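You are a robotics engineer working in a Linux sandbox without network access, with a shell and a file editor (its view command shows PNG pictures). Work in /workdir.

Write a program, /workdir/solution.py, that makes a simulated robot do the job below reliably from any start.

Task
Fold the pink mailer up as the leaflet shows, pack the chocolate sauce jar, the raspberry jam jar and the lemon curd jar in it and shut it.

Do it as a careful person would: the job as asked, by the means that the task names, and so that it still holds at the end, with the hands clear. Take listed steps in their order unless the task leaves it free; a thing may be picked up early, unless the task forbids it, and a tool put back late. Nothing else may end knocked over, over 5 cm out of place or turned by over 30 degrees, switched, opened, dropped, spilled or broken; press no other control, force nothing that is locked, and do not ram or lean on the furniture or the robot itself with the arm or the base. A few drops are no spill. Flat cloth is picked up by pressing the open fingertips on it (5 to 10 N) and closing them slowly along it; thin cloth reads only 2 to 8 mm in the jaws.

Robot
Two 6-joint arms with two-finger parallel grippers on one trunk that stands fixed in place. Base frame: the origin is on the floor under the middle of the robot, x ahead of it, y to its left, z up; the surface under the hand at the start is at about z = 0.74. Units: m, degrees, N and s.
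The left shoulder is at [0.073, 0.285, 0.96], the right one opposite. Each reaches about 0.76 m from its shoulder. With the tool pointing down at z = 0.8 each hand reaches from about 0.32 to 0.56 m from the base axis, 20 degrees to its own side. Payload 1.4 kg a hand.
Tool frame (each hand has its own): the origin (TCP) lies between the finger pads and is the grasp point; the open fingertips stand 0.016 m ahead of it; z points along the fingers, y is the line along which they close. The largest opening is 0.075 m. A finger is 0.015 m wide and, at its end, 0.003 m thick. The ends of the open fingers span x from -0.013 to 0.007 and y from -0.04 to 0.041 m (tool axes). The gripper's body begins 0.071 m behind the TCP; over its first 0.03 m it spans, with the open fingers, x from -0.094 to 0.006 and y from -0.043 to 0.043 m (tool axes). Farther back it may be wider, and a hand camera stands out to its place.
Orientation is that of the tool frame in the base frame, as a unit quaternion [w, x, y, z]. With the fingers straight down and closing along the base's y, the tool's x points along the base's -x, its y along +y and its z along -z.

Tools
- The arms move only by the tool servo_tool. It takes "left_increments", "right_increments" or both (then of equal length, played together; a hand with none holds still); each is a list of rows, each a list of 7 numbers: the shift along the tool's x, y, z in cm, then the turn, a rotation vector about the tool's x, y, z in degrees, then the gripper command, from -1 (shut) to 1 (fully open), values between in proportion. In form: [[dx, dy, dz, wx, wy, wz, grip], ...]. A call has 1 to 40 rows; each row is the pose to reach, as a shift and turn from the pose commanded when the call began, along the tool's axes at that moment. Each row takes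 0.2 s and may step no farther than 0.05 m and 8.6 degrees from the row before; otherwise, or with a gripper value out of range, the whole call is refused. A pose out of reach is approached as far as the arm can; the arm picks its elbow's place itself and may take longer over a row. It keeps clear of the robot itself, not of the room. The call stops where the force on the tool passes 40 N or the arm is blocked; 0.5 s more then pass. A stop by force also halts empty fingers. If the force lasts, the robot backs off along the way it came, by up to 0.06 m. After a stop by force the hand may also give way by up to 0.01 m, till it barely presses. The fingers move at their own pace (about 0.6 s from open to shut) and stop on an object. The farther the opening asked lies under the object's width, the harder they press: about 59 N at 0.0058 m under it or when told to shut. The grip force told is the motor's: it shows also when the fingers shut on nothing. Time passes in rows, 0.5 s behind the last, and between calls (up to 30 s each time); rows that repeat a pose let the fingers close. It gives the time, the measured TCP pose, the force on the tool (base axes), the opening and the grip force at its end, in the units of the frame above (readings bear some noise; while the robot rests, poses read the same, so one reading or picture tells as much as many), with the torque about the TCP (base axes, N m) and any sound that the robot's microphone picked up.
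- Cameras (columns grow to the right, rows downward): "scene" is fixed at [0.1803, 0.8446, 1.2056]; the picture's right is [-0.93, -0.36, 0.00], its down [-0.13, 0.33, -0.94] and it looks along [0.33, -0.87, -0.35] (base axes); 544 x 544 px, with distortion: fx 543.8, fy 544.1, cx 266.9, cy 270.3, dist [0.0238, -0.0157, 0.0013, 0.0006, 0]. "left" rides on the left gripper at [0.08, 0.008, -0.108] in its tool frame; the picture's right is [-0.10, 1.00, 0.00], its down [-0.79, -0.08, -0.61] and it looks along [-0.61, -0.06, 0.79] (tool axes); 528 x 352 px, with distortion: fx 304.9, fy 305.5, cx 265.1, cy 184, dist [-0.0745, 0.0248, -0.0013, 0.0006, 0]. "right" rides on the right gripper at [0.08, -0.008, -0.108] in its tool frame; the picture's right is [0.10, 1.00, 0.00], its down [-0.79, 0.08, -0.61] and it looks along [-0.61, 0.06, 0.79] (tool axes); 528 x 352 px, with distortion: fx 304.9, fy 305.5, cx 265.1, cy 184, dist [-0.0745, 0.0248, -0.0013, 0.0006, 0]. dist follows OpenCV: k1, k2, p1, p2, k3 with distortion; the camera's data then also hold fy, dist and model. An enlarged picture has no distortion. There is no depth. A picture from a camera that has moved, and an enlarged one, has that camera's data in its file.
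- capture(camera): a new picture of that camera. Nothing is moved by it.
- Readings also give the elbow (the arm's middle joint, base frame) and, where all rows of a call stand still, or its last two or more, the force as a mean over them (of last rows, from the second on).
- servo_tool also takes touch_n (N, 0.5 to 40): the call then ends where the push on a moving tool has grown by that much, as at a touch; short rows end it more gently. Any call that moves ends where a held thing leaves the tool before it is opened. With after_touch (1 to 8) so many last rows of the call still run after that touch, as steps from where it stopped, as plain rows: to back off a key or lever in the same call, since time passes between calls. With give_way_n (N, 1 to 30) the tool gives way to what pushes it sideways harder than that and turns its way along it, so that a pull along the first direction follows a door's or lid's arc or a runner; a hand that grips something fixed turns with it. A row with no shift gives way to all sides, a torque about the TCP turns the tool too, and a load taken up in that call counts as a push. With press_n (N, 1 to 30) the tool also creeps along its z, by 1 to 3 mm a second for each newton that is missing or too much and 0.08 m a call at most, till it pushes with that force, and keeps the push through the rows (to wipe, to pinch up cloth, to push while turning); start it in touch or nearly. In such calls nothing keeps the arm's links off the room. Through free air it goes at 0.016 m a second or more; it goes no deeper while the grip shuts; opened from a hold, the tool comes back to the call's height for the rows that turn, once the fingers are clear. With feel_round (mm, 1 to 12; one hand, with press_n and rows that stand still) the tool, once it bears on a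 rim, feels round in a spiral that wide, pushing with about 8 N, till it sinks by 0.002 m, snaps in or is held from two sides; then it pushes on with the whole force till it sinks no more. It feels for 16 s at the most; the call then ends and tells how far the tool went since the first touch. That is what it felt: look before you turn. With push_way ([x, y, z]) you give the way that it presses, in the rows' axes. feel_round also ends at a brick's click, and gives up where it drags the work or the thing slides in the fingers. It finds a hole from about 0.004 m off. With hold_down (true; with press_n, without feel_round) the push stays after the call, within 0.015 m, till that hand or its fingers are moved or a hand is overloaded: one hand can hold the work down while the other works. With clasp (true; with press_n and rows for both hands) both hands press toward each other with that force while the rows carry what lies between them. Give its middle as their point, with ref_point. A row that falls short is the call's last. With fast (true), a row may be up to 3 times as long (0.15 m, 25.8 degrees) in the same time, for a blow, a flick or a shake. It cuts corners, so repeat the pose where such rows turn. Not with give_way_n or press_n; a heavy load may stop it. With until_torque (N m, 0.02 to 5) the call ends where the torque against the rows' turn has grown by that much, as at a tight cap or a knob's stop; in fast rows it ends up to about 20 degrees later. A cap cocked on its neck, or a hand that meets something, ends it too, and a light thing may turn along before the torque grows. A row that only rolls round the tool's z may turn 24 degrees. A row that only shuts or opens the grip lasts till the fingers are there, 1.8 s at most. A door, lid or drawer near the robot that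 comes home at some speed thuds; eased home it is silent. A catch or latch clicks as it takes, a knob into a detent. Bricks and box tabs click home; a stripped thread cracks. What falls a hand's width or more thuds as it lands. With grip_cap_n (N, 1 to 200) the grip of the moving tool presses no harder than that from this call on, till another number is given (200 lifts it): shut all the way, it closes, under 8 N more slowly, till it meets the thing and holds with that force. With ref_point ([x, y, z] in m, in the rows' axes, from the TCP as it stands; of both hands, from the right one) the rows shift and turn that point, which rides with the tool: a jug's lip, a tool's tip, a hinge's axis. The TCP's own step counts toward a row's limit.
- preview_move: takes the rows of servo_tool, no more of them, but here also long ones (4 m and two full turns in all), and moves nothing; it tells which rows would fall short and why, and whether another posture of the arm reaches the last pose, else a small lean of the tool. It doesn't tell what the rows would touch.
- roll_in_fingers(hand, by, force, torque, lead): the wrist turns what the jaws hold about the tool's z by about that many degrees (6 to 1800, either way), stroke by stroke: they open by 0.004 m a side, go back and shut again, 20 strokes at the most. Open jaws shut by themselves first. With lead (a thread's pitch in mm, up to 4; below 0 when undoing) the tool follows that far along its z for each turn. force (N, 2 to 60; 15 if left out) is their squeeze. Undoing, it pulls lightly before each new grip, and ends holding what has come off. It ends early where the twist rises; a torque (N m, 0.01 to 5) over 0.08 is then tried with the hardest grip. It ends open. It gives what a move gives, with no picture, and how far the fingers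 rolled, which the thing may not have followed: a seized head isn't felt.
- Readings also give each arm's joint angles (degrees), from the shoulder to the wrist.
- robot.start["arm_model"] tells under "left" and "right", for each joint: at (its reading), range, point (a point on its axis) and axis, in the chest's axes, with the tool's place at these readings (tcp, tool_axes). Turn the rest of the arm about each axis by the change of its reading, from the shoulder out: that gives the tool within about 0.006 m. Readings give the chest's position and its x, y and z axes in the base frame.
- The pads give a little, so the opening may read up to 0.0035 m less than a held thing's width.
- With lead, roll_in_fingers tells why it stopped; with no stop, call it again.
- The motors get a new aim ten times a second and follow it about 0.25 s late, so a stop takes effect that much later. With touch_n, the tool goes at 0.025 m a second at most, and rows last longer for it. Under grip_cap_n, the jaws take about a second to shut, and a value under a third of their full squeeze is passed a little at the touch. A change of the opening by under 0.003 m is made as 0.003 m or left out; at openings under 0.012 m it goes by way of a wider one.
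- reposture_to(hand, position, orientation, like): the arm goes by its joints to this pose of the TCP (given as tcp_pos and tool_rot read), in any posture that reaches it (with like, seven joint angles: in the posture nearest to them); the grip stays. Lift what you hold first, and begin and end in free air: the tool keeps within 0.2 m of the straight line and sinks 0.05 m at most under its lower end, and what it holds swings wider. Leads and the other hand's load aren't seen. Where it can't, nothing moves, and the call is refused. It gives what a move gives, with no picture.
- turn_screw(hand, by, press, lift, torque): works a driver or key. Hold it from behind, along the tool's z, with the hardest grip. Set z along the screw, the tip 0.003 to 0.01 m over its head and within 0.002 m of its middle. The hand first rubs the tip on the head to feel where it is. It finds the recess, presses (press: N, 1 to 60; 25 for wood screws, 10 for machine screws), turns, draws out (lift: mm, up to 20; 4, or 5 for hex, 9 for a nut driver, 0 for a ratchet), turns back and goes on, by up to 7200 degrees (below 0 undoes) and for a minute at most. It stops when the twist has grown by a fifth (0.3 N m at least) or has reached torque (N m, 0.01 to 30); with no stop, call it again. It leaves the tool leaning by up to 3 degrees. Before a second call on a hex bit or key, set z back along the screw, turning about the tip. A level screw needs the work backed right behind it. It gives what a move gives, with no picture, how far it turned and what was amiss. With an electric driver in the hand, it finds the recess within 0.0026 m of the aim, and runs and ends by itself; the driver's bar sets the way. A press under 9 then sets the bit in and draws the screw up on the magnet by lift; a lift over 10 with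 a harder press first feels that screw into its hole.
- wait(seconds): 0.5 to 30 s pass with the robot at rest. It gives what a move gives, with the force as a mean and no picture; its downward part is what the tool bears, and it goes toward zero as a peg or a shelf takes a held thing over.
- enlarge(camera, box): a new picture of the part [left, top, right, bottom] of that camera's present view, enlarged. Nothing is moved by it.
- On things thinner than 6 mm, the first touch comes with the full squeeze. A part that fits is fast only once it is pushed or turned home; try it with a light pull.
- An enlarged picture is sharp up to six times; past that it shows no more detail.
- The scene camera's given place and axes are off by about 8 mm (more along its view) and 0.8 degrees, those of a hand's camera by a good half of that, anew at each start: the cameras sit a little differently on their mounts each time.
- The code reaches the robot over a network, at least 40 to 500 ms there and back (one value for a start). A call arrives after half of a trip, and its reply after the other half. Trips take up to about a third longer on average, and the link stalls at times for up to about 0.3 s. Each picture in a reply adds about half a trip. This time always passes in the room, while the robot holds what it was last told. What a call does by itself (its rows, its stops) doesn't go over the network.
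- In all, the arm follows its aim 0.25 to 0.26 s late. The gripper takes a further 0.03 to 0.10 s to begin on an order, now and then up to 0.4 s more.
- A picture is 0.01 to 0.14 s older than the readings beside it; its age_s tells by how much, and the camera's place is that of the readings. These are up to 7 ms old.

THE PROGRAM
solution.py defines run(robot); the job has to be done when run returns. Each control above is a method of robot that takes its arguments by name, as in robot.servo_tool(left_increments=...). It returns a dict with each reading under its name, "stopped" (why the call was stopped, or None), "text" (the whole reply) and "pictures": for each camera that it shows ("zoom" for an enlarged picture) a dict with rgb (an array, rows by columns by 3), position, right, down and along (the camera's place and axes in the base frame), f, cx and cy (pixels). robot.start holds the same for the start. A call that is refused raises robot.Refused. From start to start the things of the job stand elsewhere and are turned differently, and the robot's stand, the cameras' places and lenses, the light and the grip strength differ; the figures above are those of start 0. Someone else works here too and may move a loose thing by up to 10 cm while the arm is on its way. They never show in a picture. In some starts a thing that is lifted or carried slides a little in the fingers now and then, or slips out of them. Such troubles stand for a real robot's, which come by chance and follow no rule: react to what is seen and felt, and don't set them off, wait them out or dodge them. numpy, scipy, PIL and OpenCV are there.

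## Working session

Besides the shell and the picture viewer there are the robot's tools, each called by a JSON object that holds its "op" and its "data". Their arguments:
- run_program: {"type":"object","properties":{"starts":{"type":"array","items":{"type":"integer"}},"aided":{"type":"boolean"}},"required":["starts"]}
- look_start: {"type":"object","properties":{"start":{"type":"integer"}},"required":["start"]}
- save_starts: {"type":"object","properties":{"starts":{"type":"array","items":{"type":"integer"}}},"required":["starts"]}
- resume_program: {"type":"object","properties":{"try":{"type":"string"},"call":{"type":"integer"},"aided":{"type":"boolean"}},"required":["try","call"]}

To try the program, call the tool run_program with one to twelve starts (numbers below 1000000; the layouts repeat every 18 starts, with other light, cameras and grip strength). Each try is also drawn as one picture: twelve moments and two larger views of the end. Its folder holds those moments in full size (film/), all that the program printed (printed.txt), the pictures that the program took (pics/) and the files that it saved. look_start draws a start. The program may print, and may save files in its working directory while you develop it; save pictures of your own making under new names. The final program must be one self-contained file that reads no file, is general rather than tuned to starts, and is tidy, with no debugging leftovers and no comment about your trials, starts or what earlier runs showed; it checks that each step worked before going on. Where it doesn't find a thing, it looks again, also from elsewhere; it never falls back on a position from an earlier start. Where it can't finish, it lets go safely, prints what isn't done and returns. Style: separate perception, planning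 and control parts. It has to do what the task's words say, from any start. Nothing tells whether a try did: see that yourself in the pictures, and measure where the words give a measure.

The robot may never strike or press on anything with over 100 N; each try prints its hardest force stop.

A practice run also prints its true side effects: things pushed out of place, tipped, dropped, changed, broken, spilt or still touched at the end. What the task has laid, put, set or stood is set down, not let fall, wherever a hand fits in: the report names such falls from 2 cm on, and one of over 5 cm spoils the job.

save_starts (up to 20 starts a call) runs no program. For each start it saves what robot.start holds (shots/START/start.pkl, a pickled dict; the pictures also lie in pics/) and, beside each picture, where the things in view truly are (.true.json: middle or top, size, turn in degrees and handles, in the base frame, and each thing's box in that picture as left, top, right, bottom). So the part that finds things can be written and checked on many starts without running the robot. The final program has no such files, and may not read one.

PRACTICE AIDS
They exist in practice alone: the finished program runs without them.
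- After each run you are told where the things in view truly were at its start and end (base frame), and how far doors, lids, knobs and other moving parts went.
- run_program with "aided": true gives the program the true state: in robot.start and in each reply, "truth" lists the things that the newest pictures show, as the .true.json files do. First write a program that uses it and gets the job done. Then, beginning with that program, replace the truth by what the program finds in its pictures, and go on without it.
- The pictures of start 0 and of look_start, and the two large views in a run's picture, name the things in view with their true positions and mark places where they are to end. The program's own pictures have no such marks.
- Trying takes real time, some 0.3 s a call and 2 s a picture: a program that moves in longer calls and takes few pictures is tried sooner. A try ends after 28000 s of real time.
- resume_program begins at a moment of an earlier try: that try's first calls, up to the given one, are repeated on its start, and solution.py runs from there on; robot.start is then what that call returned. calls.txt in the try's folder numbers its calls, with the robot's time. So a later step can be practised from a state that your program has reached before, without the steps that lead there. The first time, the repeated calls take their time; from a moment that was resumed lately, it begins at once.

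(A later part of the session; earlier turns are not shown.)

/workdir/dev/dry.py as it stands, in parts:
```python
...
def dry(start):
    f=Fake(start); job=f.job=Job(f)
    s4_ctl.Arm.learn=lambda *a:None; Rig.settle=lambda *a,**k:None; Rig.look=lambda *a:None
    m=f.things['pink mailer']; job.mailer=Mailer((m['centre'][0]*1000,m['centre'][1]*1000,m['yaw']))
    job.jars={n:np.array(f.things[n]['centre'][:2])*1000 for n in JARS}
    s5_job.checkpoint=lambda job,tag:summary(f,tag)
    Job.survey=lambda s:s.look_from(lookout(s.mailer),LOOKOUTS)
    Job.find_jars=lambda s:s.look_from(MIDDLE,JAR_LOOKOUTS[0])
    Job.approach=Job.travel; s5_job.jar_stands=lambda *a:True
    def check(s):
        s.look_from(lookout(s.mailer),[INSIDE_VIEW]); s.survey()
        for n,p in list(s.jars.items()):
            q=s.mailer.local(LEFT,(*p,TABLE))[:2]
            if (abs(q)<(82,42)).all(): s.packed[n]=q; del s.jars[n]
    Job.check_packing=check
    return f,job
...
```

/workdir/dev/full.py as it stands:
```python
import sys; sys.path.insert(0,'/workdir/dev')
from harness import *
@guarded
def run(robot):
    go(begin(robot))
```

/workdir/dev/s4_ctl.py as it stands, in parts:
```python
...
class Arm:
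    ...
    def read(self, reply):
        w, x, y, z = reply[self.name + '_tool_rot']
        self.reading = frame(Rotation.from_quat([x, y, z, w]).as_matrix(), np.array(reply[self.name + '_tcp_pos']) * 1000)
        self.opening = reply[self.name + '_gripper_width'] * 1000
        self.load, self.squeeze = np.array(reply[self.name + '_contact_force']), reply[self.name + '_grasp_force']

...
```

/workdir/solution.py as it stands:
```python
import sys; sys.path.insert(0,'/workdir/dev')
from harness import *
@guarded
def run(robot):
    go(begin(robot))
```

```bash
cd /workdir && sed -n 288,380p dev/s5_job.py
```

```text
                rig.grip(side, jaw := 0, 14)
            rep(side, 'closed', at=finger_tip(1, arm.opening))
            grasp = arm.opening + 2
            if grasp > jaw + 10:
                rig.move({side: [stance(roll, grasp, jaw, *lookup({15: (press, 4), 38: (12, -1), 65: (10, -2.5)}, roll))
                                 for roll in np.linspace(2, 52, 6)]}, swing=6, grip_cap_n=15)
                lifted |= arm.opening > jaw + 4
                rep(side, 'rolled', at=finger_tip(1, arm.opening))
            if arm.opening < (20 if jaw else 42):
                break
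            rig.move({side: [stance(18, grasp, jaw, 12), stance(18, wide - 2, wide - 2, 12)]}, swing=5, hold=1)
        else:
            raise Trouble('the front wall would not lift')
        rig.move({side: front_pinch(side, m, 25, 90, 5, down=8)}, grip_cap_n=60, hold=2)
        rep(side, 'pinched')
        rig.move({side: [front_pinch(side, m, 25, angle, 5, down=down) for angle, down in ((112, 7), (90, 5), (62, 0))]}, swing=5)
        rig.let_go(side, 24)

    def fold_front(self, side=RIGHT):
        rig, m = self.rig, self.mailer
        self.pinch_front(side, 25, 18)
        self.expect({'front': sprung(145)} | {part(s, 'front ear'): -6 for s in BOTH})
        rig.move({side: [front_pinch(side, m, 25, angle, down=6) for angle in stations(m.angles['front'], 120, 15)]}, swing=6)
        for angle in (135, 150):
            rig.move({side: front_pinch(side, m, 25, angle, down=7)}, swing=5, hold=1)
            rep(side, 'overbent')
        rig.move({side: [front_pinch(side, m, 25, angle, down=down) for angle, down in ((130, 5), (105, 3), (88, 1))]}, swing=6)
        rig.let_go(side)

    def break_back(self, side=RIGHT, x=-55):
        """Break the back crease by lifting the base while the back wall is held down."""
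        rig = self.rig
        self.pinch_front(side, x, 18)
        self.slide(CREASING.place, side, x)
        m = self.mailer
        self.hold(-side, ON_BACK_WALL)
        self.expect({'back': 15})

        def lifted(angle, force=0):
            goal = front_pinch(side, m.but({'base': angle}), x, 86)
            return Goal(goal.pose, 0, m.vector(side, (0, *(force * polar(90 - angle)))), goal.at)
        rig.sweep(side, [lifted(a, 2) for a in np.linspace(12, 46, 4)], [lifted(a) for a in (36, 28, 20)])
        rig.withdraw(-side, 30)
        rig.move({side: [lifted(12), lifted(0, -1)]}, step=12)
        rig.let_go(side)

    def fold_back(self, side=RIGHT, top=150):
        """Hook the far end of the lid, swing it over and press the back wall down after it."""
        if self.angle('back') < 10:
            self.break_back(side)
        self.hold(-side, ON_FLAP)
        rig, m = self.rig, self.mailer.but({'base': 0})
        rest = m.angles['back']
        path = hook_path(side, m, back_goal(side, m, rest - 6), 6)
        self.travel({side: path[0]})
        rig.reach({side: path[1:]}, step=20, within=3)
        self.expect({'base': 0, 'back': sprung(145), 'lid': m.angles['lid']})
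        angles = [a for a in (*range(20, 101, 16), 104, 107, 110, 121, 132, 142, top) if a > rest]
        rig.sweep(side, [back_goal(side, m, a, ramp(a - rest, -10, 40)) for a in angles],
                  [back_goal(side, m, a) for a in (140, 125, 110, 107, 104, 100, 84, 66)], .6)
        rig.move({side: shifted(rig.arms[side].goal.pose, m.vector(side, (-45, 0, 60)))})
        rig.withdraw(-side)

    # ---- Ears and side walls ----

    def bend(self, side, name, top, lead=16):
        """Push one panel over to the top angle with the shut fingers."""
        rig, m = self.rig, self.mailer
        rest, way = m.angle(side, name), np.sign(top)
        first = push_goal(side, m, name, rest - way * lead).pose
        self.travel({side: Goal(backed(first, 70), 0)})
        rig.reach({side: first}, step=20, within=2.5)
        self.expect({named(side, name): sprung(top)})
        if 'ear' in name:
            m = m.but({name.split()[0]: 74})
        rig.sweep(side, [push_goal(side, m, name, a, ramp(way * (a - rest), -10, 20)) for a in stations(rest + way * 5, top, 19)],
                  [push_goal(side, m, name, a) for a in stations(top - way * 10, sprung(top) - way * lead, 15)])
        rig.withdraw(side)

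    def fold_ears(self, side):
        self.bring(HOME)
        self.hold(-side, ON_FLAP)
        for name in ('back ear', 'front ear'):
            if self.mailer.angle(side, name) < 82:
                self.bend(side, name, 172)
        self.expect({'front': 74, 'back': 62})
        self.rig.withdraw(-side)

    def raise_flap(self, side):
        """Tilt the mailer by its front wall, get a finger under the side flap and crease it."""
        self.bring(HOME)
        rig, m = self.rig, self.mailer
        self.pinch_front(-side)
```

```bash
cd /workdir && python3 - <<'E'
import re
s=open('dev/dry.py').read()
s=s.replace("Job.find_jars=lambda s:s.look_from","Job.find_jars=lambda s,felt=None:s.look_from")
s=s.replace("s5_job.jar_stands=lambda *a:True","s5_job.jar_stands=lambda *a:True; s5_job.wall_angles=lambda *a:(89,89); Job.without_jars=lambda s,v,but=None:v")
open('dev/dry.py','w').write(s)
E
time python3 dev/dry.py 14 2>&1 | tail -40; python3 -m pyflakes --version 2>&1 | head -1
```

```text
making room                        jar  0 cf 11 gd 118 leaf  27 y  450 | jar203 cf 11 gd 131 leaf 319 y -349 gap (345, 'hand', 'hand') rows 71
making room                        jar230 cf 11 gd 131 leaf 316 y  349 | jar  0 cf 11 gd 116 leaf 276 y -400 gap (451, 'hand', 'link') rows 71
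14 500,390* 583,-331 440,-340*
moving the mailer                  jar 42 cf 25 gd  63 leaf  77 y  395 | jar143 cf 25 gd  22 leaf 146 y -368 gap (211, 'hand', 'hand') rows 97
lifting the front wall: the front wall would not lift
lifting the front wall             jar214 cf 31 gd  65 leaf 254 y  346 | jar168 cf 31 gd  19 leaf 195 y -368 gap (124, 'hand', 'hand') rows 184
folding the front wall             jar214 cf 31 gd  65 leaf 254 y  346 | jar149 cf 12 gd   5 leaf  71 y -368 gap (138, 'hand', 'hand') rows 86
folding the back wall              jar 55 cf 14 gd  62 leaf  78 y  373 | jar 21 cf 19 gd  17 leaf 156 y -380 gap (104, 'link', 'hand') rows 285
moving the mailer                  jar203 cf 30 gd  54 leaf 259 y  393 | jar163 cf 31 gd  63 leaf 259 y -371 gap (213, 'finger', 'finger') rows 70
folding the right ears             jar107 cf 21 gd  53 leaf 162 y  452 | jar 88 cf 19 gd  19 leaf 132 y -338 gap (179, 'hand', 'hand') rows 201
folding the left ears              jar 45 cf  9 gd  19 leaf  36 y  399 | jar 52 cf 33 gd  55 leaf 191 y -368 gap (188, 'hand', 'hand') rows 206
raising the left outer wall        jar 59 cf 30 gd  44 leaf 164 y  489 | jar178 cf 33 gd  55 leaf 259 y -303 gap (107, 'finger', 'hand') rows 125
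raising the right outer wall       jar201 cf 30 gd  53 leaf 257 y  393 | jar 22 cf 31 gd  44 leaf 213 y -392 gap (104, 'hand', 'finger') rows 124
locking the right inner wall       jar144 cf 18 gd  63 leaf 184 y  393 | jar 60 cf 31 gd  27 leaf 186 y -383 gap (86, 'cam', 'hand') rows 176
locking the left inner wall        jar 61 cf 30 gd  26 leaf 167 y  486 | jar178 cf 33 gd  54 leaf 255 y -303 gap (72, 'hand', 'hand') rows 128
opening the lid                    jar203 cf 30 gd  61 leaf 142 y  393 | jar178 cf 33 gd  55 leaf 255 y -303 gap (85, 'hand', 'hand') rows 105
packing the jars                   jar359 cf 11 gd  63 leaf  45 y  450 | jar156 cf 11 gd  63 leaf 259 y -349 gap (86, 'hand', 'hand') rows 151
packing the jars                   jar482 cf 30 gd  63 leaf 259 y  393 | jar 35 cf 20 gd  63 leaf 177 y -391 gap (86, 'hand', 'hand') rows 131
packing the jars                   jar 99 cf 30 gd  63 leaf 259 y  393 | jar 99 cf 23 gd  63 leaf 165 y -382 gap (86, 'hand', 'hand') rows 147
folding the left wing              jar 99 cf 21 gd  63 leaf  92 y  393 | jar 99 cf 17 gd  63 leaf 178 y -303 gap (56, 'hand', 'hand') rows 117
folding the right wing             jar 99 cf 16 gd  63 leaf 193 y  393 | jar 99 cf 26 gd  63 leaf 135 y -338 gap (57, 'hand', 'hand') rows 117
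folding the tuck                   jar 99 cf 16 gd  63 leaf 193 y  393 | jar 99 cf 31 gd  63 leaf 259 y -338 gap (213, 'finger', 'finger') rows 88
shutting the lid                   jar 99 cf 16 gd  32 leaf 184 y  393 | jar 99 cf 15 gd  63 leaf  41 y -338 gap (69, 'finger', 'hand') rows 168
557
python3.13: No module named pyflakes
real	0m6.970s
user	0m6.786s
sys	0m0.265s
```

```bash
cd /workdir && cp dev/full.py solution.py
```

```text
(no output)
```

{"op": "run_program", "data": {"starts": [250,258,266,271]}}

```text
start 250: the program ran to its end; ended at 1753 s after 918 calls; force stops 0; side effects: none; picture: runs/094_start250/film.png
truly, at the start (base frame, m): pink mailer middle [0.295, -0.053, 0.741], turned -69.0 degrees; chocolate sauce jar middle [0.397, -0.354, 0.759], turned 111.0 degrees; pink mailer inside top [0.299, -0.051, 0.743], turned -69.0 degrees; raspberry jam jar middle [0.487, 0.166, 0.759], turned 23.0 degrees; lemon curd jar middle [0.531, -0.318, 0.759], turned -153.0 degrees; pink mailer left outer wall middle [0.246, 0.073, 0.741], turned to -0.0 degrees (shut 90.0, open 0.0); pink mailer left wall top middle [0.233, 0.106, 0.741], turned to 0.0 degrees (shut 90.0, open 0.0); pink mailer left back ear middle [0.33, 0.095, 0.741], turned to 0.0 degrees (shut 90.0, open 0.0); pink mailer left front ear middle [0.169, 0.032, 0.741], turned to -0.0 degrees (shut 90.0, open 0.0); pink mailer back wall middle [0.377, -0.02, 0.741], turned to -0.0 degrees (shut 90.0, open 0.0); pink mailer front wall middle [0.213, -0.085, 0.741], turned to 0.0 degrees (shut 90.0, open 0.0); pink mailer left inner wall middle [0.221, 0.138, 0.741], turned to 0.0 degrees (shut 90.0, open 0.0); pink mailer left lid wing middle [0.416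, 0.118, 0.741], turned to 0.0 degrees (shut 90.0, open 0.0); pink mailer right wall top middle [0.357, -0.211, 0.741], turned to 0.0 degrees (shut 90.0, open 0.0); pink mailer right inner wall middle [0.369, -0.243, 0.741], turned to 0.0 degrees (shut 90.0, open 0.0); pink mailer right outer wall middle [0.344, -0.178, 0.741], turned to -0.0 degrees (shut 90.0, open 0.0)
truly, at the end (base frame, m): pink mailer left wall top middle [0.366, 0.156, 0.805], turned to 90.4 degrees (shut 90.0, open 0.0); pink mailer left outer wall middle [0.366, 0.159, 0.773], turned to 89.6 degrees (shut 90.0, open 0.0); pink mailer left lid wing middle [0.367, 0.144, 0.779], turned to 99.4 degrees (shut 90.0, open 0.0); pink mailer left inner wall middle [0.366, 0.152, 0.773], turned to 89.0 degrees (shut 90.0, open 0.0); pink mailer right wall top middle [0.364, -0.044, 0.804], turned to 90.9 degrees (shut 90.0, open 0.0); pink mailer lid middle [0.366, 0.056, 0.802], turned to 91.2 degrees (shut 90.0, open 0.0); pink mailer right outer wall middle [0.364, -0.048, 0.773], turned to 89.6 degrees (shut 90.0, open 0.0); pink mailer right inner wall middle [0.365, -0.04, 0.773], turned to 88.4 degrees (shut 90.0, open 0.0); pink mailer front wall middle [0.308, 0.056, 0.773], turned to 89.2 degrees (shut 90.0, open 0.0); pink mailer tuck flap middle [0.312, 0.056, 0.772], turned to 88.4 degrees (shut 90.0, open 0.0); pink mailer right lid wing middle [0.365, -0.033, 0.779], turned to 98.8 degrees (shut 90.0, open 0.0); pink mailer back wall middle [0.421, 0.055, 0.773], turned to 91.2 degrees (shut 90.0, open 0.0); mailer leaflet middle [0.69, 0.245, 0.873], turned -72.0 degrees
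truly, parts that move: pink mailer left outer wall turns from 90 (shut) to 0 (open) degrees: -0 at the start, -0.1 to 90.5 on the way, 89.6 at the end; pink mailer left wall top turns from 90 (shut) to 0 (open) degrees: 0 at the start, -1.6 to 99.1 on the way, 90.4 at the end; pink mailer left back ear turns from 90 (shut) to 0 (open) degrees: 0 at the start, -21.6 to 172 on the way, 89.5 at the end; pink mailer left front ear turns from 90 (shut) to 0 (open) degrees: -0 at the start, -9.1 to 171.7 on the way, 89.5 at the end; pink mailer back wall turns from 90 (shut) to 0 (open) degrees: -0 at the start, -0.3 to 146.3 on the way, 91.2 at the end; pink mailer front wall turns from 90 (shut) to 0 (open) degrees: 0 at the start, 0 to 142.5 on the way, 89.2 at the end; pink mailer left inner wall turns from 90 (shut) to 0 (open) degrees: 0 at the start, -1.5 to 110.2 on the way, 89 at the end; pink mailer left lid wing turns from 90 (shut) to 0 (open) degrees: 0 at the start, 0 to 172 on the way, 99.4 at the end

start 258: the program ran to its end; ended at 1652 s after 911 calls; force stops 0; side effects: none; picture: runs/094_start258/film.png
truly, at the start (base frame, m): pink mailer middle [0.304, -0.095, 0.741], turned -72.0 degrees; chocolate sauce jar middle [0.478, -0.391, 0.759], turned -12.0 degrees; pink mailer inside top [0.308, -0.093, 0.743], turned -72.0 degrees; raspberry jam jar middle [0.448, 0.233, 0.759], turned -64.0 degrees; lemon curd jar middle [0.565, -0.253, 0.759], turned 125.0 degrees; pink mailer left outer wall middle [0.263, 0.034, 0.741], turned to -0.0 degrees (shut 90.0, open 0.0); pink mailer left wall top middle [0.252, 0.067, 0.741], turned to 0.0 degrees (shut 90.0, open 0.0); pink mailer left front ear middle [0.183, -0.002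, 0.741], turned to -0.0 degrees (shut 90.0, open 0.0); pink mailer left inner wall middle [0.242, 0.1, 0.741], turned to 0.0 degrees (shut 90.0, open 0.0); pink mailer left back ear middle [0.348, 0.051, 0.741], turned to 0.0 degrees (shut 90.0, open 0.0); pink mailer front wall middle [0.22, -0.121, 0.741], turned to 0.0 degrees (shut 90.0, open 0.0); pink mailer back wall middle [0.388, -0.068, 0.741], turned to -0.0 degrees (shut 90.0, open 0.0); pink mailer left lid wing middle [0.435, 0.068, 0.741], turned to 0.0 degrees (shut 90.0, open 0.0); pink mailer lid middle [0.47, -0.042, 0.741], turned to -0.0 degrees (shut 90.0, open 0.0); pink mailer right outer wall middle [0.345, -0.223, 0.741], turned to -0.0 degrees (shut 90.0, open 0.0); pink mailer right front ear middle [0.259, -0.24, 0.741], turned to -0.0 degrees (shut 90.0, open 0.0)
truly, at the end (base frame, m): pink mailer left wall top middle [0.353, 0.162, 0.805], turned to 89.8 degrees (shut 90.0, open 0.0); pink mailer left outer wall middle [0.353, 0.165, 0.773], turned to 89.6 degrees (shut 90.0, open 0.0); pink mailer left lid wing middle [0.354, 0.15, 0.779], turned to 99.1 degrees (shut 90.0, open 0.0); pink mailer left inner wall middle [0.353, 0.158, 0.774], turned to 89.5 degrees (shut 90.0, open 0.0); pink mailer right wall top middle [0.352, -0.039, 0.805], turned to 89.5 degrees (shut 90.0, open 0.0); pink mailer lid middle [0.353, 0.062, 0.802], turned to 91.2 degrees (shut 90.0, open 0.0); pink mailer right outer wall middle [0.352, -0.042, 0.773], turned to 89.6 degrees (shut 90.0, open 0.0); pink mailer right inner wall middle [0.352, -0.035, 0.774], turned to 89.9 degrees (shut 90.0, open 0.0); pink mailer right lid wing middle [0.353, -0.027, 0.779], turned to 98.3 degrees (shut 90.0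, open 0.0); pink mailer front wall middle [0.295, 0.062, 0.773], turned to 89.2 degrees (shut 90.0, open 0.0); pink mailer tuck flap middle [0.298, 0.062, 0.772], turned to 88.4 degrees (shut 90.0, open 0.0); pink mailer back wall middle [0.408, 0.061, 0.773], turned to 91.2 degrees (shut 90.0, open 0.0)
truly, parts that move: pink mailer left outer wall turns from 90 (shut) to 0 (open) degrees: -0 at the start, -1 to 90.5 on the way, 89.6 at the end; pink mailer left wall top turns from 90 (shut) to 0 (open) degrees: 0 at the start, -1.8 to 98.8 on the way, 89.8 at the end; pink mailer left front ear turns from 90 (shut) to 0 (open) degrees: -0 at the start, -8.7 to 168.8 on the way, 89.5 at the end; pink mailer left inner wall turns from 90 (shut) to 0 (open) degrees: 0 at the start, -1.5 to 106.7 on the way, 89.5 at the end; pink mailer left back ear turns from 90 (shut) to 0 (open) degrees: 0 at the start, -20.5 to 172 on the way, 89.5 at the end; pink mailer front wall turns from 90 (shut) to 0 (open) degrees: 0 at the start, 0 to 142.3 on the way, 89.2 at the end; pink mailer back wall turns from 90 (shut) to 0 (open) degrees: -0 at the start, -0.3 to 145.9 on the way, 91.2 at the end; pink mailer left lid wing turns from 90 (shut) to 0 (open) degrees: 0 at the start, 0 to 172 on the way, 99.1 at the end
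making room: the lemon curd jar seems to have been moved

start 266: the program ran to its end; ended at 1658 s after 938 calls; force stops 0; side effects: none; picture: runs/094_start266/film.png
truly, at the start (base frame, m): pink mailer middle [0.387, 0.033, 0.741], turned -104.0 degrees; chocolate sauce jar middle [0.583, -0.331, 0.759], turned 115.0 degrees; pink mailer inside top [0.391, 0.032, 0.743], turned -104.0 degrees; raspberry jam jar middle [0.507, 0.206, 0.759], turned 16.0 degrees; lemon curd jar middle [0.492, -0.293, 0.759], turned 2.0 degrees; pink mailer right inner wall middle [0.339, -0.165, 0.741], turned to 0.0 degrees (shut 90.0, open 0.0); pink mailer right wall top middle [0.348, -0.132, 0.741], turned to 0.0 degrees (shut 90.0, open 0.0); pink mailer front wall middle [0.302, 0.054, 0.741], turned to 0.0 degrees (shut 90.0, open 0.0); pink mailer right outer wall middle [0.356, -0.098, 0.741], turned to -0.0 degrees (shut 90.0, open 0.0); pink mailer left front ear middle [0.332, 0.175, 0.741], turned to -0.0 degrees (shut 90.0, open 0.0); pink mailer right back ear middle [0.442, -0.109, 0.741], turned to 0.0 degrees (shut 90.0, open 0.0); pink mailer right front ear middle [0.274, -0.068, 0.741], turned to -0.0 degrees (shut 90.0, open 0.0); pink mailer left outer wall middle [0.419, 0.164, 0.741], turned to -0.0 degrees (shut 90.0, open 0.0); pink mailer right lid wing middle [0.53, -0.12, 0.741], turned to 0.0 degrees (shut 90.0, open 0.0); pink mailer left wall top middle [0.427, 0.198, 0.741], turned to 0.0 degrees (shut 90.0, open 0.0); pink mailer back wall middle [0.473, 0.012, 0.741], turned to -0.0 degrees (shut 90.0, open 0.0)
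truly, at the end (base frame, m): pink mailer middle [0.38, 0.046, 0.741], turned -96.0 degrees; pink mailer left wall top middle [0.391, 0.145, 0.804], turned to 91.3 degrees (shut 90.0, open 0.0); pink mailer left outer wall middle [0.391, 0.149, 0.773], turned to 89.6 degrees (shut 90.0, open 0.0); pink mailer left lid wing middle [0.39, 0.134, 0.779], turned to 97.6 degrees (shut 90.0, open 0.0); pink mailer left inner wall middle [0.39, 0.142, 0.773], turned to 88.0 degrees (shut 90.0, open 0.0); pink mailer right wall top middle [0.369, -0.054, 0.804], turned to 92.9 degrees (shut 90.0, open 0.0); pink mailer lid middle [0.38, 0.046, 0.802], turned to 91.2 degrees (shut 90.0, open 0.0); pink mailer right outer wall middle [0.369, -0.057, 0.773], turned to 89.6 degrees (shut 90.0, open 0.0); pink mailer right inner wall middle [0.369, -0.05, 0.773], turned to 86.4 degrees (shut 90.0, open 0.0); pink mailer right lid wing middle [0.371, -0.042, 0.779], turned to 98.4 degrees (shut 90.0, open 0.0); pink mailer front wall middle [0.323, 0.052, 0.773], turned to 89.2 degrees (shut 90.0, open 0.0); pink mailer tuck flap middle [0.326, 0.052, 0.772], turned to 88.4 degrees (shut 90.0, open 0.0); pink mailer back wall middle [0.435, 0.04, 0.773], turned to 91.2 degrees (shut 90.0, open 0.0); mailer leaflet middle [0.72, 0.309, 0.873], turned -71.0 degrees
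truly, parts that move: pink mailer right inner wall turns from 90 (shut) to 0 (open) degrees: 0 at the start, -0.9 to 111.3 on the way, 86.4 at the end; pink mailer right wall top turns from 90 (shut) to 0 (open) degrees: 0 at the start, -1 to 98.3 on the way, 92.9 at the end; pink mailer front wall turns from 90 (shut) to 0 (open) degrees: 0 at the start, 0 to 142.1 on the way, 89.2 at the end; pink mailer right outer wall turns from 90 (shut) to 0 (open) degrees: -0 at the start, -0.1 to 90.5 on the way, 89.6 at the end; pink mailer left front ear turns from 90 (shut) to 0 (open) degrees: -0 at the start, -8.5 to 171.6 on the way, 89.5 at the end; pink mailer right back ear turns from 90 (shut) to 0 (open) degrees: 0 at the start, -18.9 to 172 on the way, 89.5 at the end; pink mailer right front ear turns from 90 (shut) to 0 (open) degrees: -0 at the start, -8.5 to 171.4 on the way, 89.5 at the end; pink mailer left outer wall turns from 90 (shut) to 0 (open) degrees: -0 at the start, -1.7 to 90.5 on the way, 89.6 at the end

start 271: the program ran to its end; ended at 1421 s after 935 calls; force stops 1, the hardest at 40 N; side effects: none; picture: runs/094_start271/film.png
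truly, at the start (base frame, m): pink mailer middle [0.327, 0.07, 0.741], turned -62.0 degrees; chocolate sauce jar middle [0.517, -0.195, 0.759], turned -117.0 degrees; pink mailer inside top [0.331, 0.072, 0.743], turned -62.0 degrees; raspberry jam jar middle [0.444, 0.39, 0.759], turned -170.0 degrees; lemon curd jar middle [0.612, -0.186, 0.759], turned 57.0 degrees; pink mailer left back ear middle [0.345, 0.221, 0.741], turned to 0.0 degrees (shut 90.0, open 0.0); pink mailer left outer wall middle [0.264, 0.189, 0.741], turned to -0.0 degrees (shut 90.0, open 0.0); pink mailer left lid wing middle [0.428, 0.254, 0.741], turned to 0.0 degrees (shut 90.0, open 0.0); pink mailer left wall top middle [0.248, 0.22, 0.741], turned to 0.0 degrees (shut 90.0, open 0.0); pink mailer back wall middle [0.405, 0.112, 0.741], turned to -0.0 degrees (shut 90.0, open 0.0); pink mailer left inner wall middle [0.231, 0.251, 0.741], turned to 0.0 degrees (shut 90.0, open 0.0); pink mailer lid middle [0.481, 0.152, 0.741], turned to -0.0 degrees (shut 90.0, open 0.0); pink mailer left front ear middle [0.192, 0.14, 0.741], turned to -0.0 degrees (shut 90.0, open 0.0); pink mailer front wall middle [0.25, 0.029, 0.741], turned to 0.0 degrees (shut 90.0, open 0.0); pink mailer tuck flap middle [0.554, 0.191, 0.741], turned to -0.0 degrees (shut 90.0, open 0.0); pink mailer right back ear middle [0.462, 0.0, 0.741], turned to 0.0 degrees (shut 90.0, open 0.0)
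truly, at the end (base frame, m): pink mailer left wall top middle [0.37, 0.124, 0.804], turned to 90.9 degrees (shut 90.0, open 0.0); pink mailer left outer wall middle [0.37, 0.127, 0.773], turned to 89.6 degrees (shut 90.0, open 0.0); pink mailer left lid wing middle [0.37, 0.113, 0.779], turned to 96.8 degrees (shut 90.0, open 0.0); pink mailer left inner wall middle [0.37, 0.12, 0.773], turned to 88.5 degrees (shut 90.0, open 0.0); pink mailer right wall top middle [0.365, -0.076, 0.805], turned to 89.8 degrees (shut 90.0, open 0.0); pink mailer right outer wall middle [0.365, -0.08, 0.773], turned to 89.6 degrees (shut 90.0, open 0.0); pink mailer right inner wall middle [0.365, -0.073, 0.774], turned to 89.6 degrees (shut 90.0, open 0.0); pink mailer right lid wing middle [0.366, -0.065, 0.779], turned to 98.7 degrees (shut 90.0, open 0.0); pink mailer lid middle [0.368, 0.024, 0.802], turned to 91.2 degrees (shut 90.0, open 0.0); pink mailer front wall middle [0.311, 0.025, 0.773], turned to 89.2 degrees (shut 90.0, open 0.0); pink mailer tuck flap middle [0.314, 0.025, 0.772], turned to 88.4 degrees (shut 90.0, open 0.0); pink mailer back wall middle [0.423, 0.022, 0.773], turned to 91.2 degrees (shut 90.0, open 0.0); mailer leaflet middle [0.691, 0.426, 0.873], turned -87.0 degrees
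truly, parts that move: pink mailer left back ear turns from 90 (shut) to 0 (open) degrees: 0 at the start, -18.4 to 172 on the way, 89.5 at the end; pink mailer left outer wall turns from 90 (shut) to 0 (open) degrees: -0 at the start, -0.6 to 90.4 on the way, 89.6 at the end; pink mailer left lid wing turns from 90 (shut) to 0 (open) degrees: 0 at the start, 0 to 172 on the way, 96.8 at the end; pink mailer left wall top turns from 90 (shut) to 0 (open) degrees: 0 at the start, -1.8 to 99.1 on the way, 90.9 at the end; pink mailer back wall turns from 90 (shut) to 0 (open) degrees: -0 at the start, -0.1 to 145.2 on the way, 91.2 at the end; pink mailer left inner wall turns from 90 (shut) to 0 (open) degrees: 0 at the start, -1.5 to 108.6 on the way, 88.5 at the end; pink mailer lid turns from 90 (shut) to 0 (open) degrees: -0 at the start, -42.7 to 91.2 on the way, 91.2 at the end; pink mailer left front ear turns from 90 (shut) to 0 (open) degrees: -0 at the start, -9.8 to 170.5 on the way, 89.5 at the end
lifting the front wall: stopped in row 6 (right hand): the force on the tool passed its limit at 40 N (the readings are from after the stop); the commanded pose is now the measured one
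```

```bash
cd /workdir && for k in 250 258 266 271; do echo "=== $k"; grep -E "^--|TROUBLE|STOP|FAILED|jars " runs/094_start$k/log.txt | cut -c1-170; done
```

```text
=== 250
   jars rasp [480. 155.] choc [ 380. -367.] lemo [ 518. -335.] | true
-- making room 6
   jars choc [ 379. -368.] lemo [ 517. -336.] rasp [449. 379.] | true
-- making room 5
   jars choc [ 379. -368.] rasp [448. 379.] lemo [ 468. -337.] | true
-- lifting the front wall 3
-- moving the mailer 6
-- moving the mailer 5
-- folding the front wall 3
-- folding the back wall 3
-- folding the right ears 3
-- moving the mailer 6
-- folding the left ears 3
-- raising the left outer wall 3
-- raising the right outer wall 3
-- locking the right inner wall 3
-- moving the mailer 6
-- locking the left inner wall 3
-- opening the lid 3
-- packing the jars 13
== CK 691 packing the jars t=1338.7 
   jars choc [ 380. -368.] lemo [ 468. -337.] rasp in [-48.  11.] | true
-- packing the jars 12
== CK 730 packing the jars t=1411.1 
   jars choc [ 379. -367.] rasp in [-48.  11.] lemo in [ -0. -11.] | true
-- packing the jars 11
== CK 757 packing the jars t=1465.0 
   jars rasp in [-48.  11.] lemo in [ -0. -11.] choc in [48. 11.] | true
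-- folding the left wing 3
-- folding the right wing 3
-- moving the mailer 6
-- folding the tuck 3
-- shutting the lid 3
=== 258
   jars choc [ 460. -416.] lemo [ 560. -285.] rasp [466. 211.] | true
-- making room 6
TROUBLE the lemon curd jar seems to have been moved
   jars choc [ 461. -417.] lemo [ 594. -218.] rasp [468. 211.] | true
-- making room 5
   jars choc [ 460. -417.] rasp [467. 211.] lemo [ 464. -331.] | true
-- making room 4
   jars choc [ 461. -416.] lemo [ 464. -331.] rasp [449. 380.] | true
-- lifting the front wall 3
-- moving the mailer 6
-- moving the mailer 5
#188 STOP stopped in row 9 (right hand): the held thing left the tool; the commanded pose is now the measured one
-- folding the front wall 3
-- folding the back wall 3
-- folding the right ears 3
-- moving the mailer 6
-- folding the left ears 3
-- raising the left outer wall 3
-- raising the right outer wall 3
-- locking the right inner wall 3
-- moving the mailer 6
-- locking the left inner wall 3
-- opening the lid 3
-- packing the jars 13
== CK 687 packing the jars t=1261.1 
   jars choc [ 460. -416.] lemo [ 464. -331.] rasp in [-48.  11.] | true
-- packing the jars 12
== CK 723 packing the jars t=1326.9 
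   jars choc [ 462. -418.] rasp in [-48.  11.] lemo in [  0. -11.] | true
-- packing the jars 11
== CK 753 packing the jars t=1382.9 
   jars rasp in [-48.  11.] lemo in [  0. -11.] choc in [48. 11.] | true
-- folding the left wing 3
-- folding the right wing 3
-- moving the mailer 6
-- folding the tuck 3
-- shutting the lid 3
=== 266
   jars rasp [492. 204.] choc [ 567. -334.] lemo [ 479. -296.] | true
-- making room 6
   jars choc [ 567. -336.] lemo [ 479. -297.] rasp [449. 385.] | true
-- making room 5
   jars choc [ 567. -334.] rasp [449. 384.] lemo [ 445. -340.] | true
-- lifting the front wall 3
-- moving the mailer 6
#149 STOP stopped in row 2 (right hand): the held thing left the tool; the commanded pose is now the measured one
-- folding the front wall 3
-- folding the back wall 3
-- folding the right ears 3
-- moving the mailer 6
-- folding the left ears 3
-- raising the left outer wall 3
-- raising the right outer wall 3
-- locking the right inner wall 3
-- moving the mailer 6
#507 STOP stopped in row 1 (right hand): the held thing left the tool; the commanded pose is now the measured one
#510 STOP stopped in row 1 (right hand): the held thing left the tool; the commanded pose is now the measured one
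-- locking the left inner wall 3
-- moving the mailer 6
#596 STOP stopped in row 1 (left hand): the held thing left the tool; the commanded pose is now the measured one
-- opening the lid 3
-- moving the mailer 6
-- packing the jars 13
== CK 709 packing the jars t=1271.8 
   jars choc [ 567. -335.] lemo [ 445. -341.] rasp in [-48.  11.] | true
-- packing the jars 12
== CK 749 packing the jars t=1339.6 
   jars lemo [ 446. -341.] rasp in [-48.  11.] choc in [  0. -11.] | true
-- packing the jars 11
== CK 777 packing the jars t=1391.1 
   jars rasp in [-48.  11.] choc in [  0. -11.] lemo in [48. 11.] | true
-- folding the left wing 3
-- folding the right wing 3
-- folding the tuck 3
-- moving the mailer 6
-- shutting the lid 3
#913 STOP stopped in row 2 (left hand): the held thing left the tool; the commanded pose is now the measured one
=== 271
   jars rasp [428. 400.] choc [ 510. -186.] lemo [ 606. -175.] | true
-- making room 6
   jars rasp [428. 400.] lemo [ 609. -172.] choc [ 448. -341.] | true
-- making room 5
   jars rasp [427. 400.] choc [ 447. -340.] lemo [ 274. -332.] | true
-- lifting the front wall 3
-- moving the mailer 6
-- moving the mailer 5
#170 STOP stopped in row 6 (right hand): the force on the tool passed its limit at 40 N (the readings are from after the stop); the commanded pose is now the measured one
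TROUBLE stopped in row 6 (right hand): the force on the tool passed its limit at 40 N (the readings are from after the stop); the commanded pose is now the measured one
-- lifting the front wall 2
-- moving the mailer 6
-- folding the front wall 3
-- folding the front wall 2
-- folding the back wall 3
-- folding the right ears 3
-- moving the mailer 6
-- folding the left ears 3
-- raising the left outer wall 3
-- raising the right outer wall 3
-- locking the right inner wall 3
-- moving the mailer 6
-- locking the left inner wall 3
-- opening the lid 3
-- moving the mailer 6
-- packing the jars 13
== CK 732 packing the jars t=1121.9 
   jars choc [ 447. -340.] lemo [ 274. -332.] rasp in [-48.  11.] | true
-- packing the jars 12
== CK 768 packing the jars t=1175.9 
   jars choc [ 446. -341.] rasp in [-48.  11.] lemo in [  0. -11.] | true
-- packing the jars 11
== CK 796 packing the jars t=1221.3 
   jars rasp in [-48.  11.] lemo in [  0. -11.] choc in [48. 11.] | true
-- folding the left wing 3
-- folding the right wing 3
-- folding the tuck 3
-- shutting the lid 3
```

View /workdir/runs/094_start266/film.png

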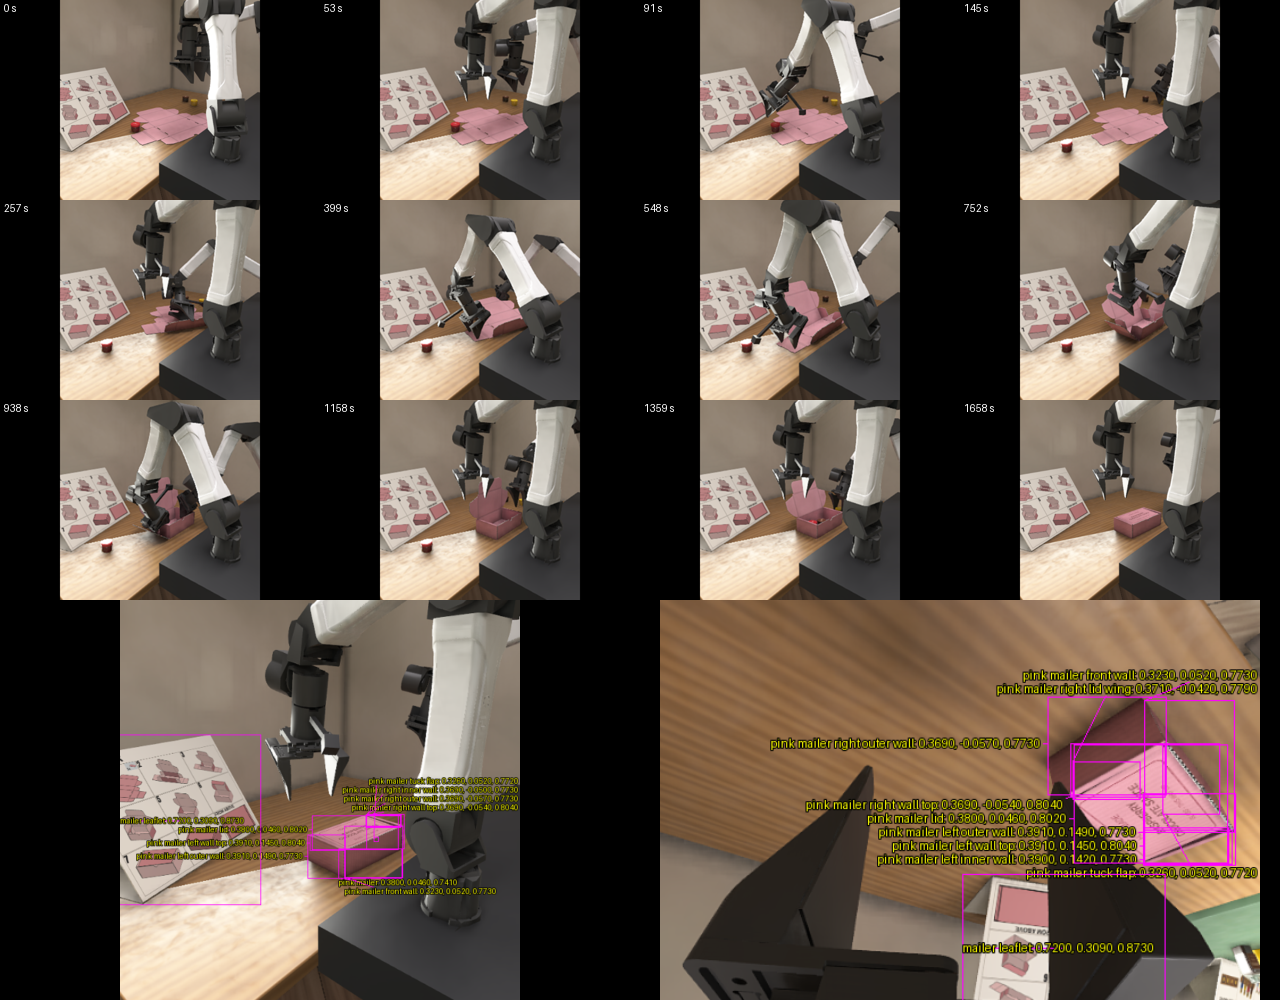

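```bash
cd /workdir && cat dev/s4_ctl.py
```

```text
from s3_plan import *

# ----------------------------------------------------------------------------------------------
# Control
# ----------------------------------------------------------------------------------------------
TRIM_LIMIT = np.array([3, 3, 3, 8, 8, 8.])


def rep(*a, **k): pass                                                                  # DEV
class Trouble(Exception):
    """A step did not go as it should."""


def as_goals(path):
    return [goal if isinstance(goal, Goal) else Goal(goal) for goal in (path if isinstance(path, list) else [path])]


class Arm:
    """One soft arm: turns true poses and forces into commands, and readings into true poses."""

    def __init__(self, side, start):
        self.side, self.name = side, part(side).strip()
        self.offset, self.trim, self.laden, self.adrift = np.zeros(6), np.zeros(6), False, False
        self.read(start)
        self.command, self.jaw, self.goal = self.reading, OPENING, Goal(self.reading)
        self.mount = self.nominal_mount = inverse(self.reading) @ camera_pose(start['pictures'][self.name])

    def read(self, reply):
        w, x, y, z = reply[self.name + '_tool_rot']
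        self.reading = frame(Rotation.from_quat([x, y, z, w]).as_matrix(), np.array(reply[self.name + '_tcp_pos']) * 1000)
        self.opening = reply[self.name + '_gripper_width'] * 1000
        self.load, self.squeeze = np.array(reply[self.name + '_contact_force']), reply[self.name + '_grasp_force']

    @property
    def angles(self):
        read, asked = joints_for(self.side, self.reading)[0], joints_for(self.side, self.command)[0]
        return read + self.offset + FLEX * (gravity_torques(self.side, read) - STIFFNESS * (asked - read))

    @property
    def pose(self):
        return arm_chain(self.side, self.angles)[0]

    def miss(self, at=TIP):
        """From the tool's point to where the goal wants it."""
        return apply(self.goal.pose, at) - apply(self.pose, at)

    def aim(self, goal):
        angles = joints_for(self.side, goal.pose)[0]
        torque = joint_torques(*arm_chain(self.side, angles)[1:], apply(goal.pose, goal.at), goal.force)
        sag = FLEX * (gravity_torques(self.side, angles) - torque)
        return arm_chain(self.side, np.clip(angles - self.offset - sag + torque / STIFFNESS + self.trim, JOINT_LOW, JOINT_HIGH))[0]

    def learn(self, gain=1.):
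        """Integral action: lean further toward the goal by what is still missing."""
        missing = joints_for(self.side, self.goal.pose)[0] - self.angles
        self.trim = np.clip(self.trim + gain * missing, -TRIM_LIMIT, TRIM_LIMIT)


class Rig:
    """Both arms and their cameras."""

    def __init__(self, robot):
        self.robot, self.clicks = robot, 0
        self.arms = {side: Arm(side, robot.start) for side in (LEFT, RIGHT)}

    def listen(self, reply):
        self.clicks += len(re.findall(r'\bclick\b', reply['text']))
        return reply

    def move(self, paths, step=30, swing=7, hold=0, **options):
        """Take each hand through its goals, together, in rows of `step` mm and `swing` degrees."""
        paths = {side: as_goals(path) for side, path in paths.items()}
        aims = []
        for k in range(max(map(len, paths.values()))):
            aims.append({})
            for side, path in paths.items():
                arm = self.arms[side]
                arm.goal = path[min(k, len(path) - 1)]
                jaw = aims[k - 1][side][1] if k else arm.jaw
                aims[k][side] = (arm.aim(arm.goal), jaw if arm.goal.jaw is None else arm.goal.jaw)
        rows, held = aims + aims[-1:] * hold, {side: (arm.command, arm.jaw) for side, arm in self.arms.items()}
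        while rows:
            rows = self.spaced(rows, step, swing)
            done, halted = self.play(rows[:40], options)
            rows = [held | row for row in rows[done:] or rows[-1:]] if halted else rows[done:]

    def spaced(self, aims, step, swing):
        rows = [{side: (self.arms[side].command, None) for side in aims[0]}]
        for aim in aims:
            last = rows[-1]
            spans = np.array([difference(last[side][0], aim[side][0]) for side in aim])
            count = int(np.ceil(max(norm(spans[:, :3]).max() / step, norm(spans[:, 3:]).max() / swing, .5) - .02))
            rows += [{side: (between(last[side][0], pose, (i + 1) / count), jaw) for side, (pose, jaw) in aim.items()} for i in range(count)]
        return rows[1:]

    def play(self, rows, options):
        """Run one call; tells how many of its rows are done, and whether a yielding card in the jaws halted it."""
        increments = {self.arms[side].name + '_increments':
                      [[*map(float, difference(self.arms[side].command, row[side][0]) / (10, 10, 10, 1, 1, 1)),
                        float(np.clip(2 * row[side][1] / OPENING - 1, -1, 1))] for row in rows] for side in rows[0]}
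        try:
            reply = self.listen(self.robot.servo_tool(**increments, **options))
        except self.robot.Refused as refusal:
            raise Trouble(f'a move was refused: {refusal}') from None
        stopped = reply['stopped'] or ''
        for side, arm in self.arms.items():
            arm.read(reply)
            if side in rows[0]:
                arm.command, arm.jaw = rows[-1][side]
            if stopped:
                arm.command, arm.adrift = arm.reading, True
        short = [side for side in rows[0] if not stopped and self.arms[side].name + ' hand out of reach' in reply['text']]
        for side in short:
            self.anchor(side)
        if 'left the tool' in stopped:
            laden = [self.arms[side] for side in rows[0] if self.arms[side].laden]
            if not laden:
                return int(re.search(r'row (\d+)', stopped)[1]), True
            for arm in laden:
                arm.laden = False
        if stopped or short and max(map(float, re.findall(r'short by ([\d.]+) m', reply['text'])), default=1) > .025:
            raise Trouble(stopped or 'a pose was out of reach')
        return len(rows), False

    def anchor(self, side):
        """Command an absolute pose, after the robot has cut a move short by an unknown amount."""
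        arm = self.arms[side]
        for pose in (shifted(backed(arm.reading, by), UP * by) for by in (3, 12, 30)):
            x, y, z, w = map(float, Rotation.from_matrix(pose[:3, :3]).as_quat())
            try:
                arm.read(self.robot.reposture_to(hand=arm.name, position=(pose[:3, 3] / 1000).tolist(), orientation=[w, x, y, z]))
            except self.robot.Refused:
                continue
            arm.command, arm.adrift = pose, False
            return
        arm.command = arm.reading

    def settle(self, sides, within=1.2, tries=3):
        """Work off what the joints' friction left of the way to the goals."""
        for _ in range(tries):
            late = [side for side in sides if norm(self.arms[side].miss()) > within]
            if not late:
                break
            for side in late:
                self.arms[side].learn(.9)
            self.move({side: self.arms[side].goal for side in late}, hold=1)

    def reach(self, paths, within=1.2, **options):
        for side in paths:
            self.arms[side].trim = np.zeros(6)
        self.move(paths, hold=1, **options)
        self.settle(list(paths), within)
        if any(norm(self.arms[side].miss()) > 15 for side in paths):
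            raise Trouble('a hand did not get to its place')

    def follow(self, side, goals, gain=.7, **options):
        """Go through goals one by one against a load, leaning into it as far as it takes."""
        for goal in as_goals(goals):
            self.arms[side].learn(gain)
            self.move({side: goal}, **options)

    def grip(self, side, jaw, squeeze=200):
        goal = self.arms[side].goal
        self.move({side: Goal(goal.pose, jaw, goal.force, goal.at)}, grip_cap_n=squeeze)

    def slacken(self, side, jaw):
        """Let the shut fingers barely press; if they will not, part them to the opening."""
        for squeeze in (3, 4, 3):
            self.grip(side, 0, squeeze)
            if self.arms[side].squeeze < 20:
                return
        self.grip(side, jaw)

    def nip(self, side, jaws):
        """Close the fingers to each of the openings in turn, and part them again."""
        goal = self.arms[side].goal
        self.move({side: [Goal(goal.pose, jaw + slack, goal.force, goal.at) for jaw in jaws for slack in (0, 5)]}, grip_cap_n=200)

    def sweep(self, side, goals, back=(), gain=.7, limit=np.inf):
        """Push a panel through the goals, never trailing by more than the limit, and let it come back gently."""
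        for k, goal in enumerate(goals + goals[-1:] * 3):
            if k > len(goals) and norm(self.arms[side].miss()) < 6:
                break
            self.follow(side, goal, gain, step=12)
            rep(side, 'sweep', 2)
            if norm(self.arms[side].miss()) > limit:
                raise Trouble('the card is blocked')
        self.arms[side].trim = np.zeros(6)
        if back:
            self.move({side: back}, step=12)
            rep(side, 'sprung')

    def press(self, poses, force, jaw=0):
        """Set fingertips down at the poses and lean on them."""
        self.reach({side: Goal(shifted(pose, 8 * UP), jaw, at=HEEL) for side, pose in poses.items()}, step=20)
        self.move({side: [Goal(shifted(pose, -2 * UP), at=HEEL), Goal(pose, force=-force * UP, at=HEEL)] for side, pose in poses.items()},
                  step=5, hold=1)

    def lift_off(self, *sides, by=60):
        poses = {side: self.arms[side].pose for side in sides}
        for side in sides:
            self.arms[side].trim = np.zeros(6)
        self.move({side: [pose, shifted(pose, 8 * UP)] for side, pose in poses.items()}, step=6)
        self.move({side: shifted(pose, by * UP) for side, pose in poses.items()})

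    def withdraw(self, side, by=60):
        arm = self.arms[side]
        arm.trim, pose = np.zeros(6), arm.pose
        self.move({side: [pose, backed(pose, 10)]}, step=5)
        self.move({side: backed(pose, by)}, step=20)

    def let_go(self, side, jaw=30):
        self.grip(side, jaw)
        self.withdraw(side, 70)

    def travel(self, paths, skyline):
        """Go over the skyline to each path's first goal, and on."""
        routes = {}
        for side, path in paths.items():
            arm, goals = self.arms[side], as_goals(path)
            arm.trim = np.zeros(6)
            if arm.adrift and not arm.laden:
                self.anchor(side)
            way = skyline.route(side, arm.angles, goals[0].pose, max(arm.opening, goals[0].jaw or 0), arm.laden)
            routes[side] = [Goal(way[0])] + [Goal(pose, goals[0].jaw) for pose in way[1:]] + goals
        self.move(routes, step=45, swing=8)

    def look(self, side, reply=None):
        """What a hand's camera sees now, or saw in the reply, without the other hand."""
        arm, other = self.arms[side], self.arms[-side]
        picture = (reply or self.listen(self.robot.capture(camera=arm.name)))['pictures'][arm.name]
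        view = View(picture, arm.pose @ arm.mount, arm.mount, arm.opening)
        return view.without(apply(other.pose, solid) for solid in hand_solids(other.opening))
```

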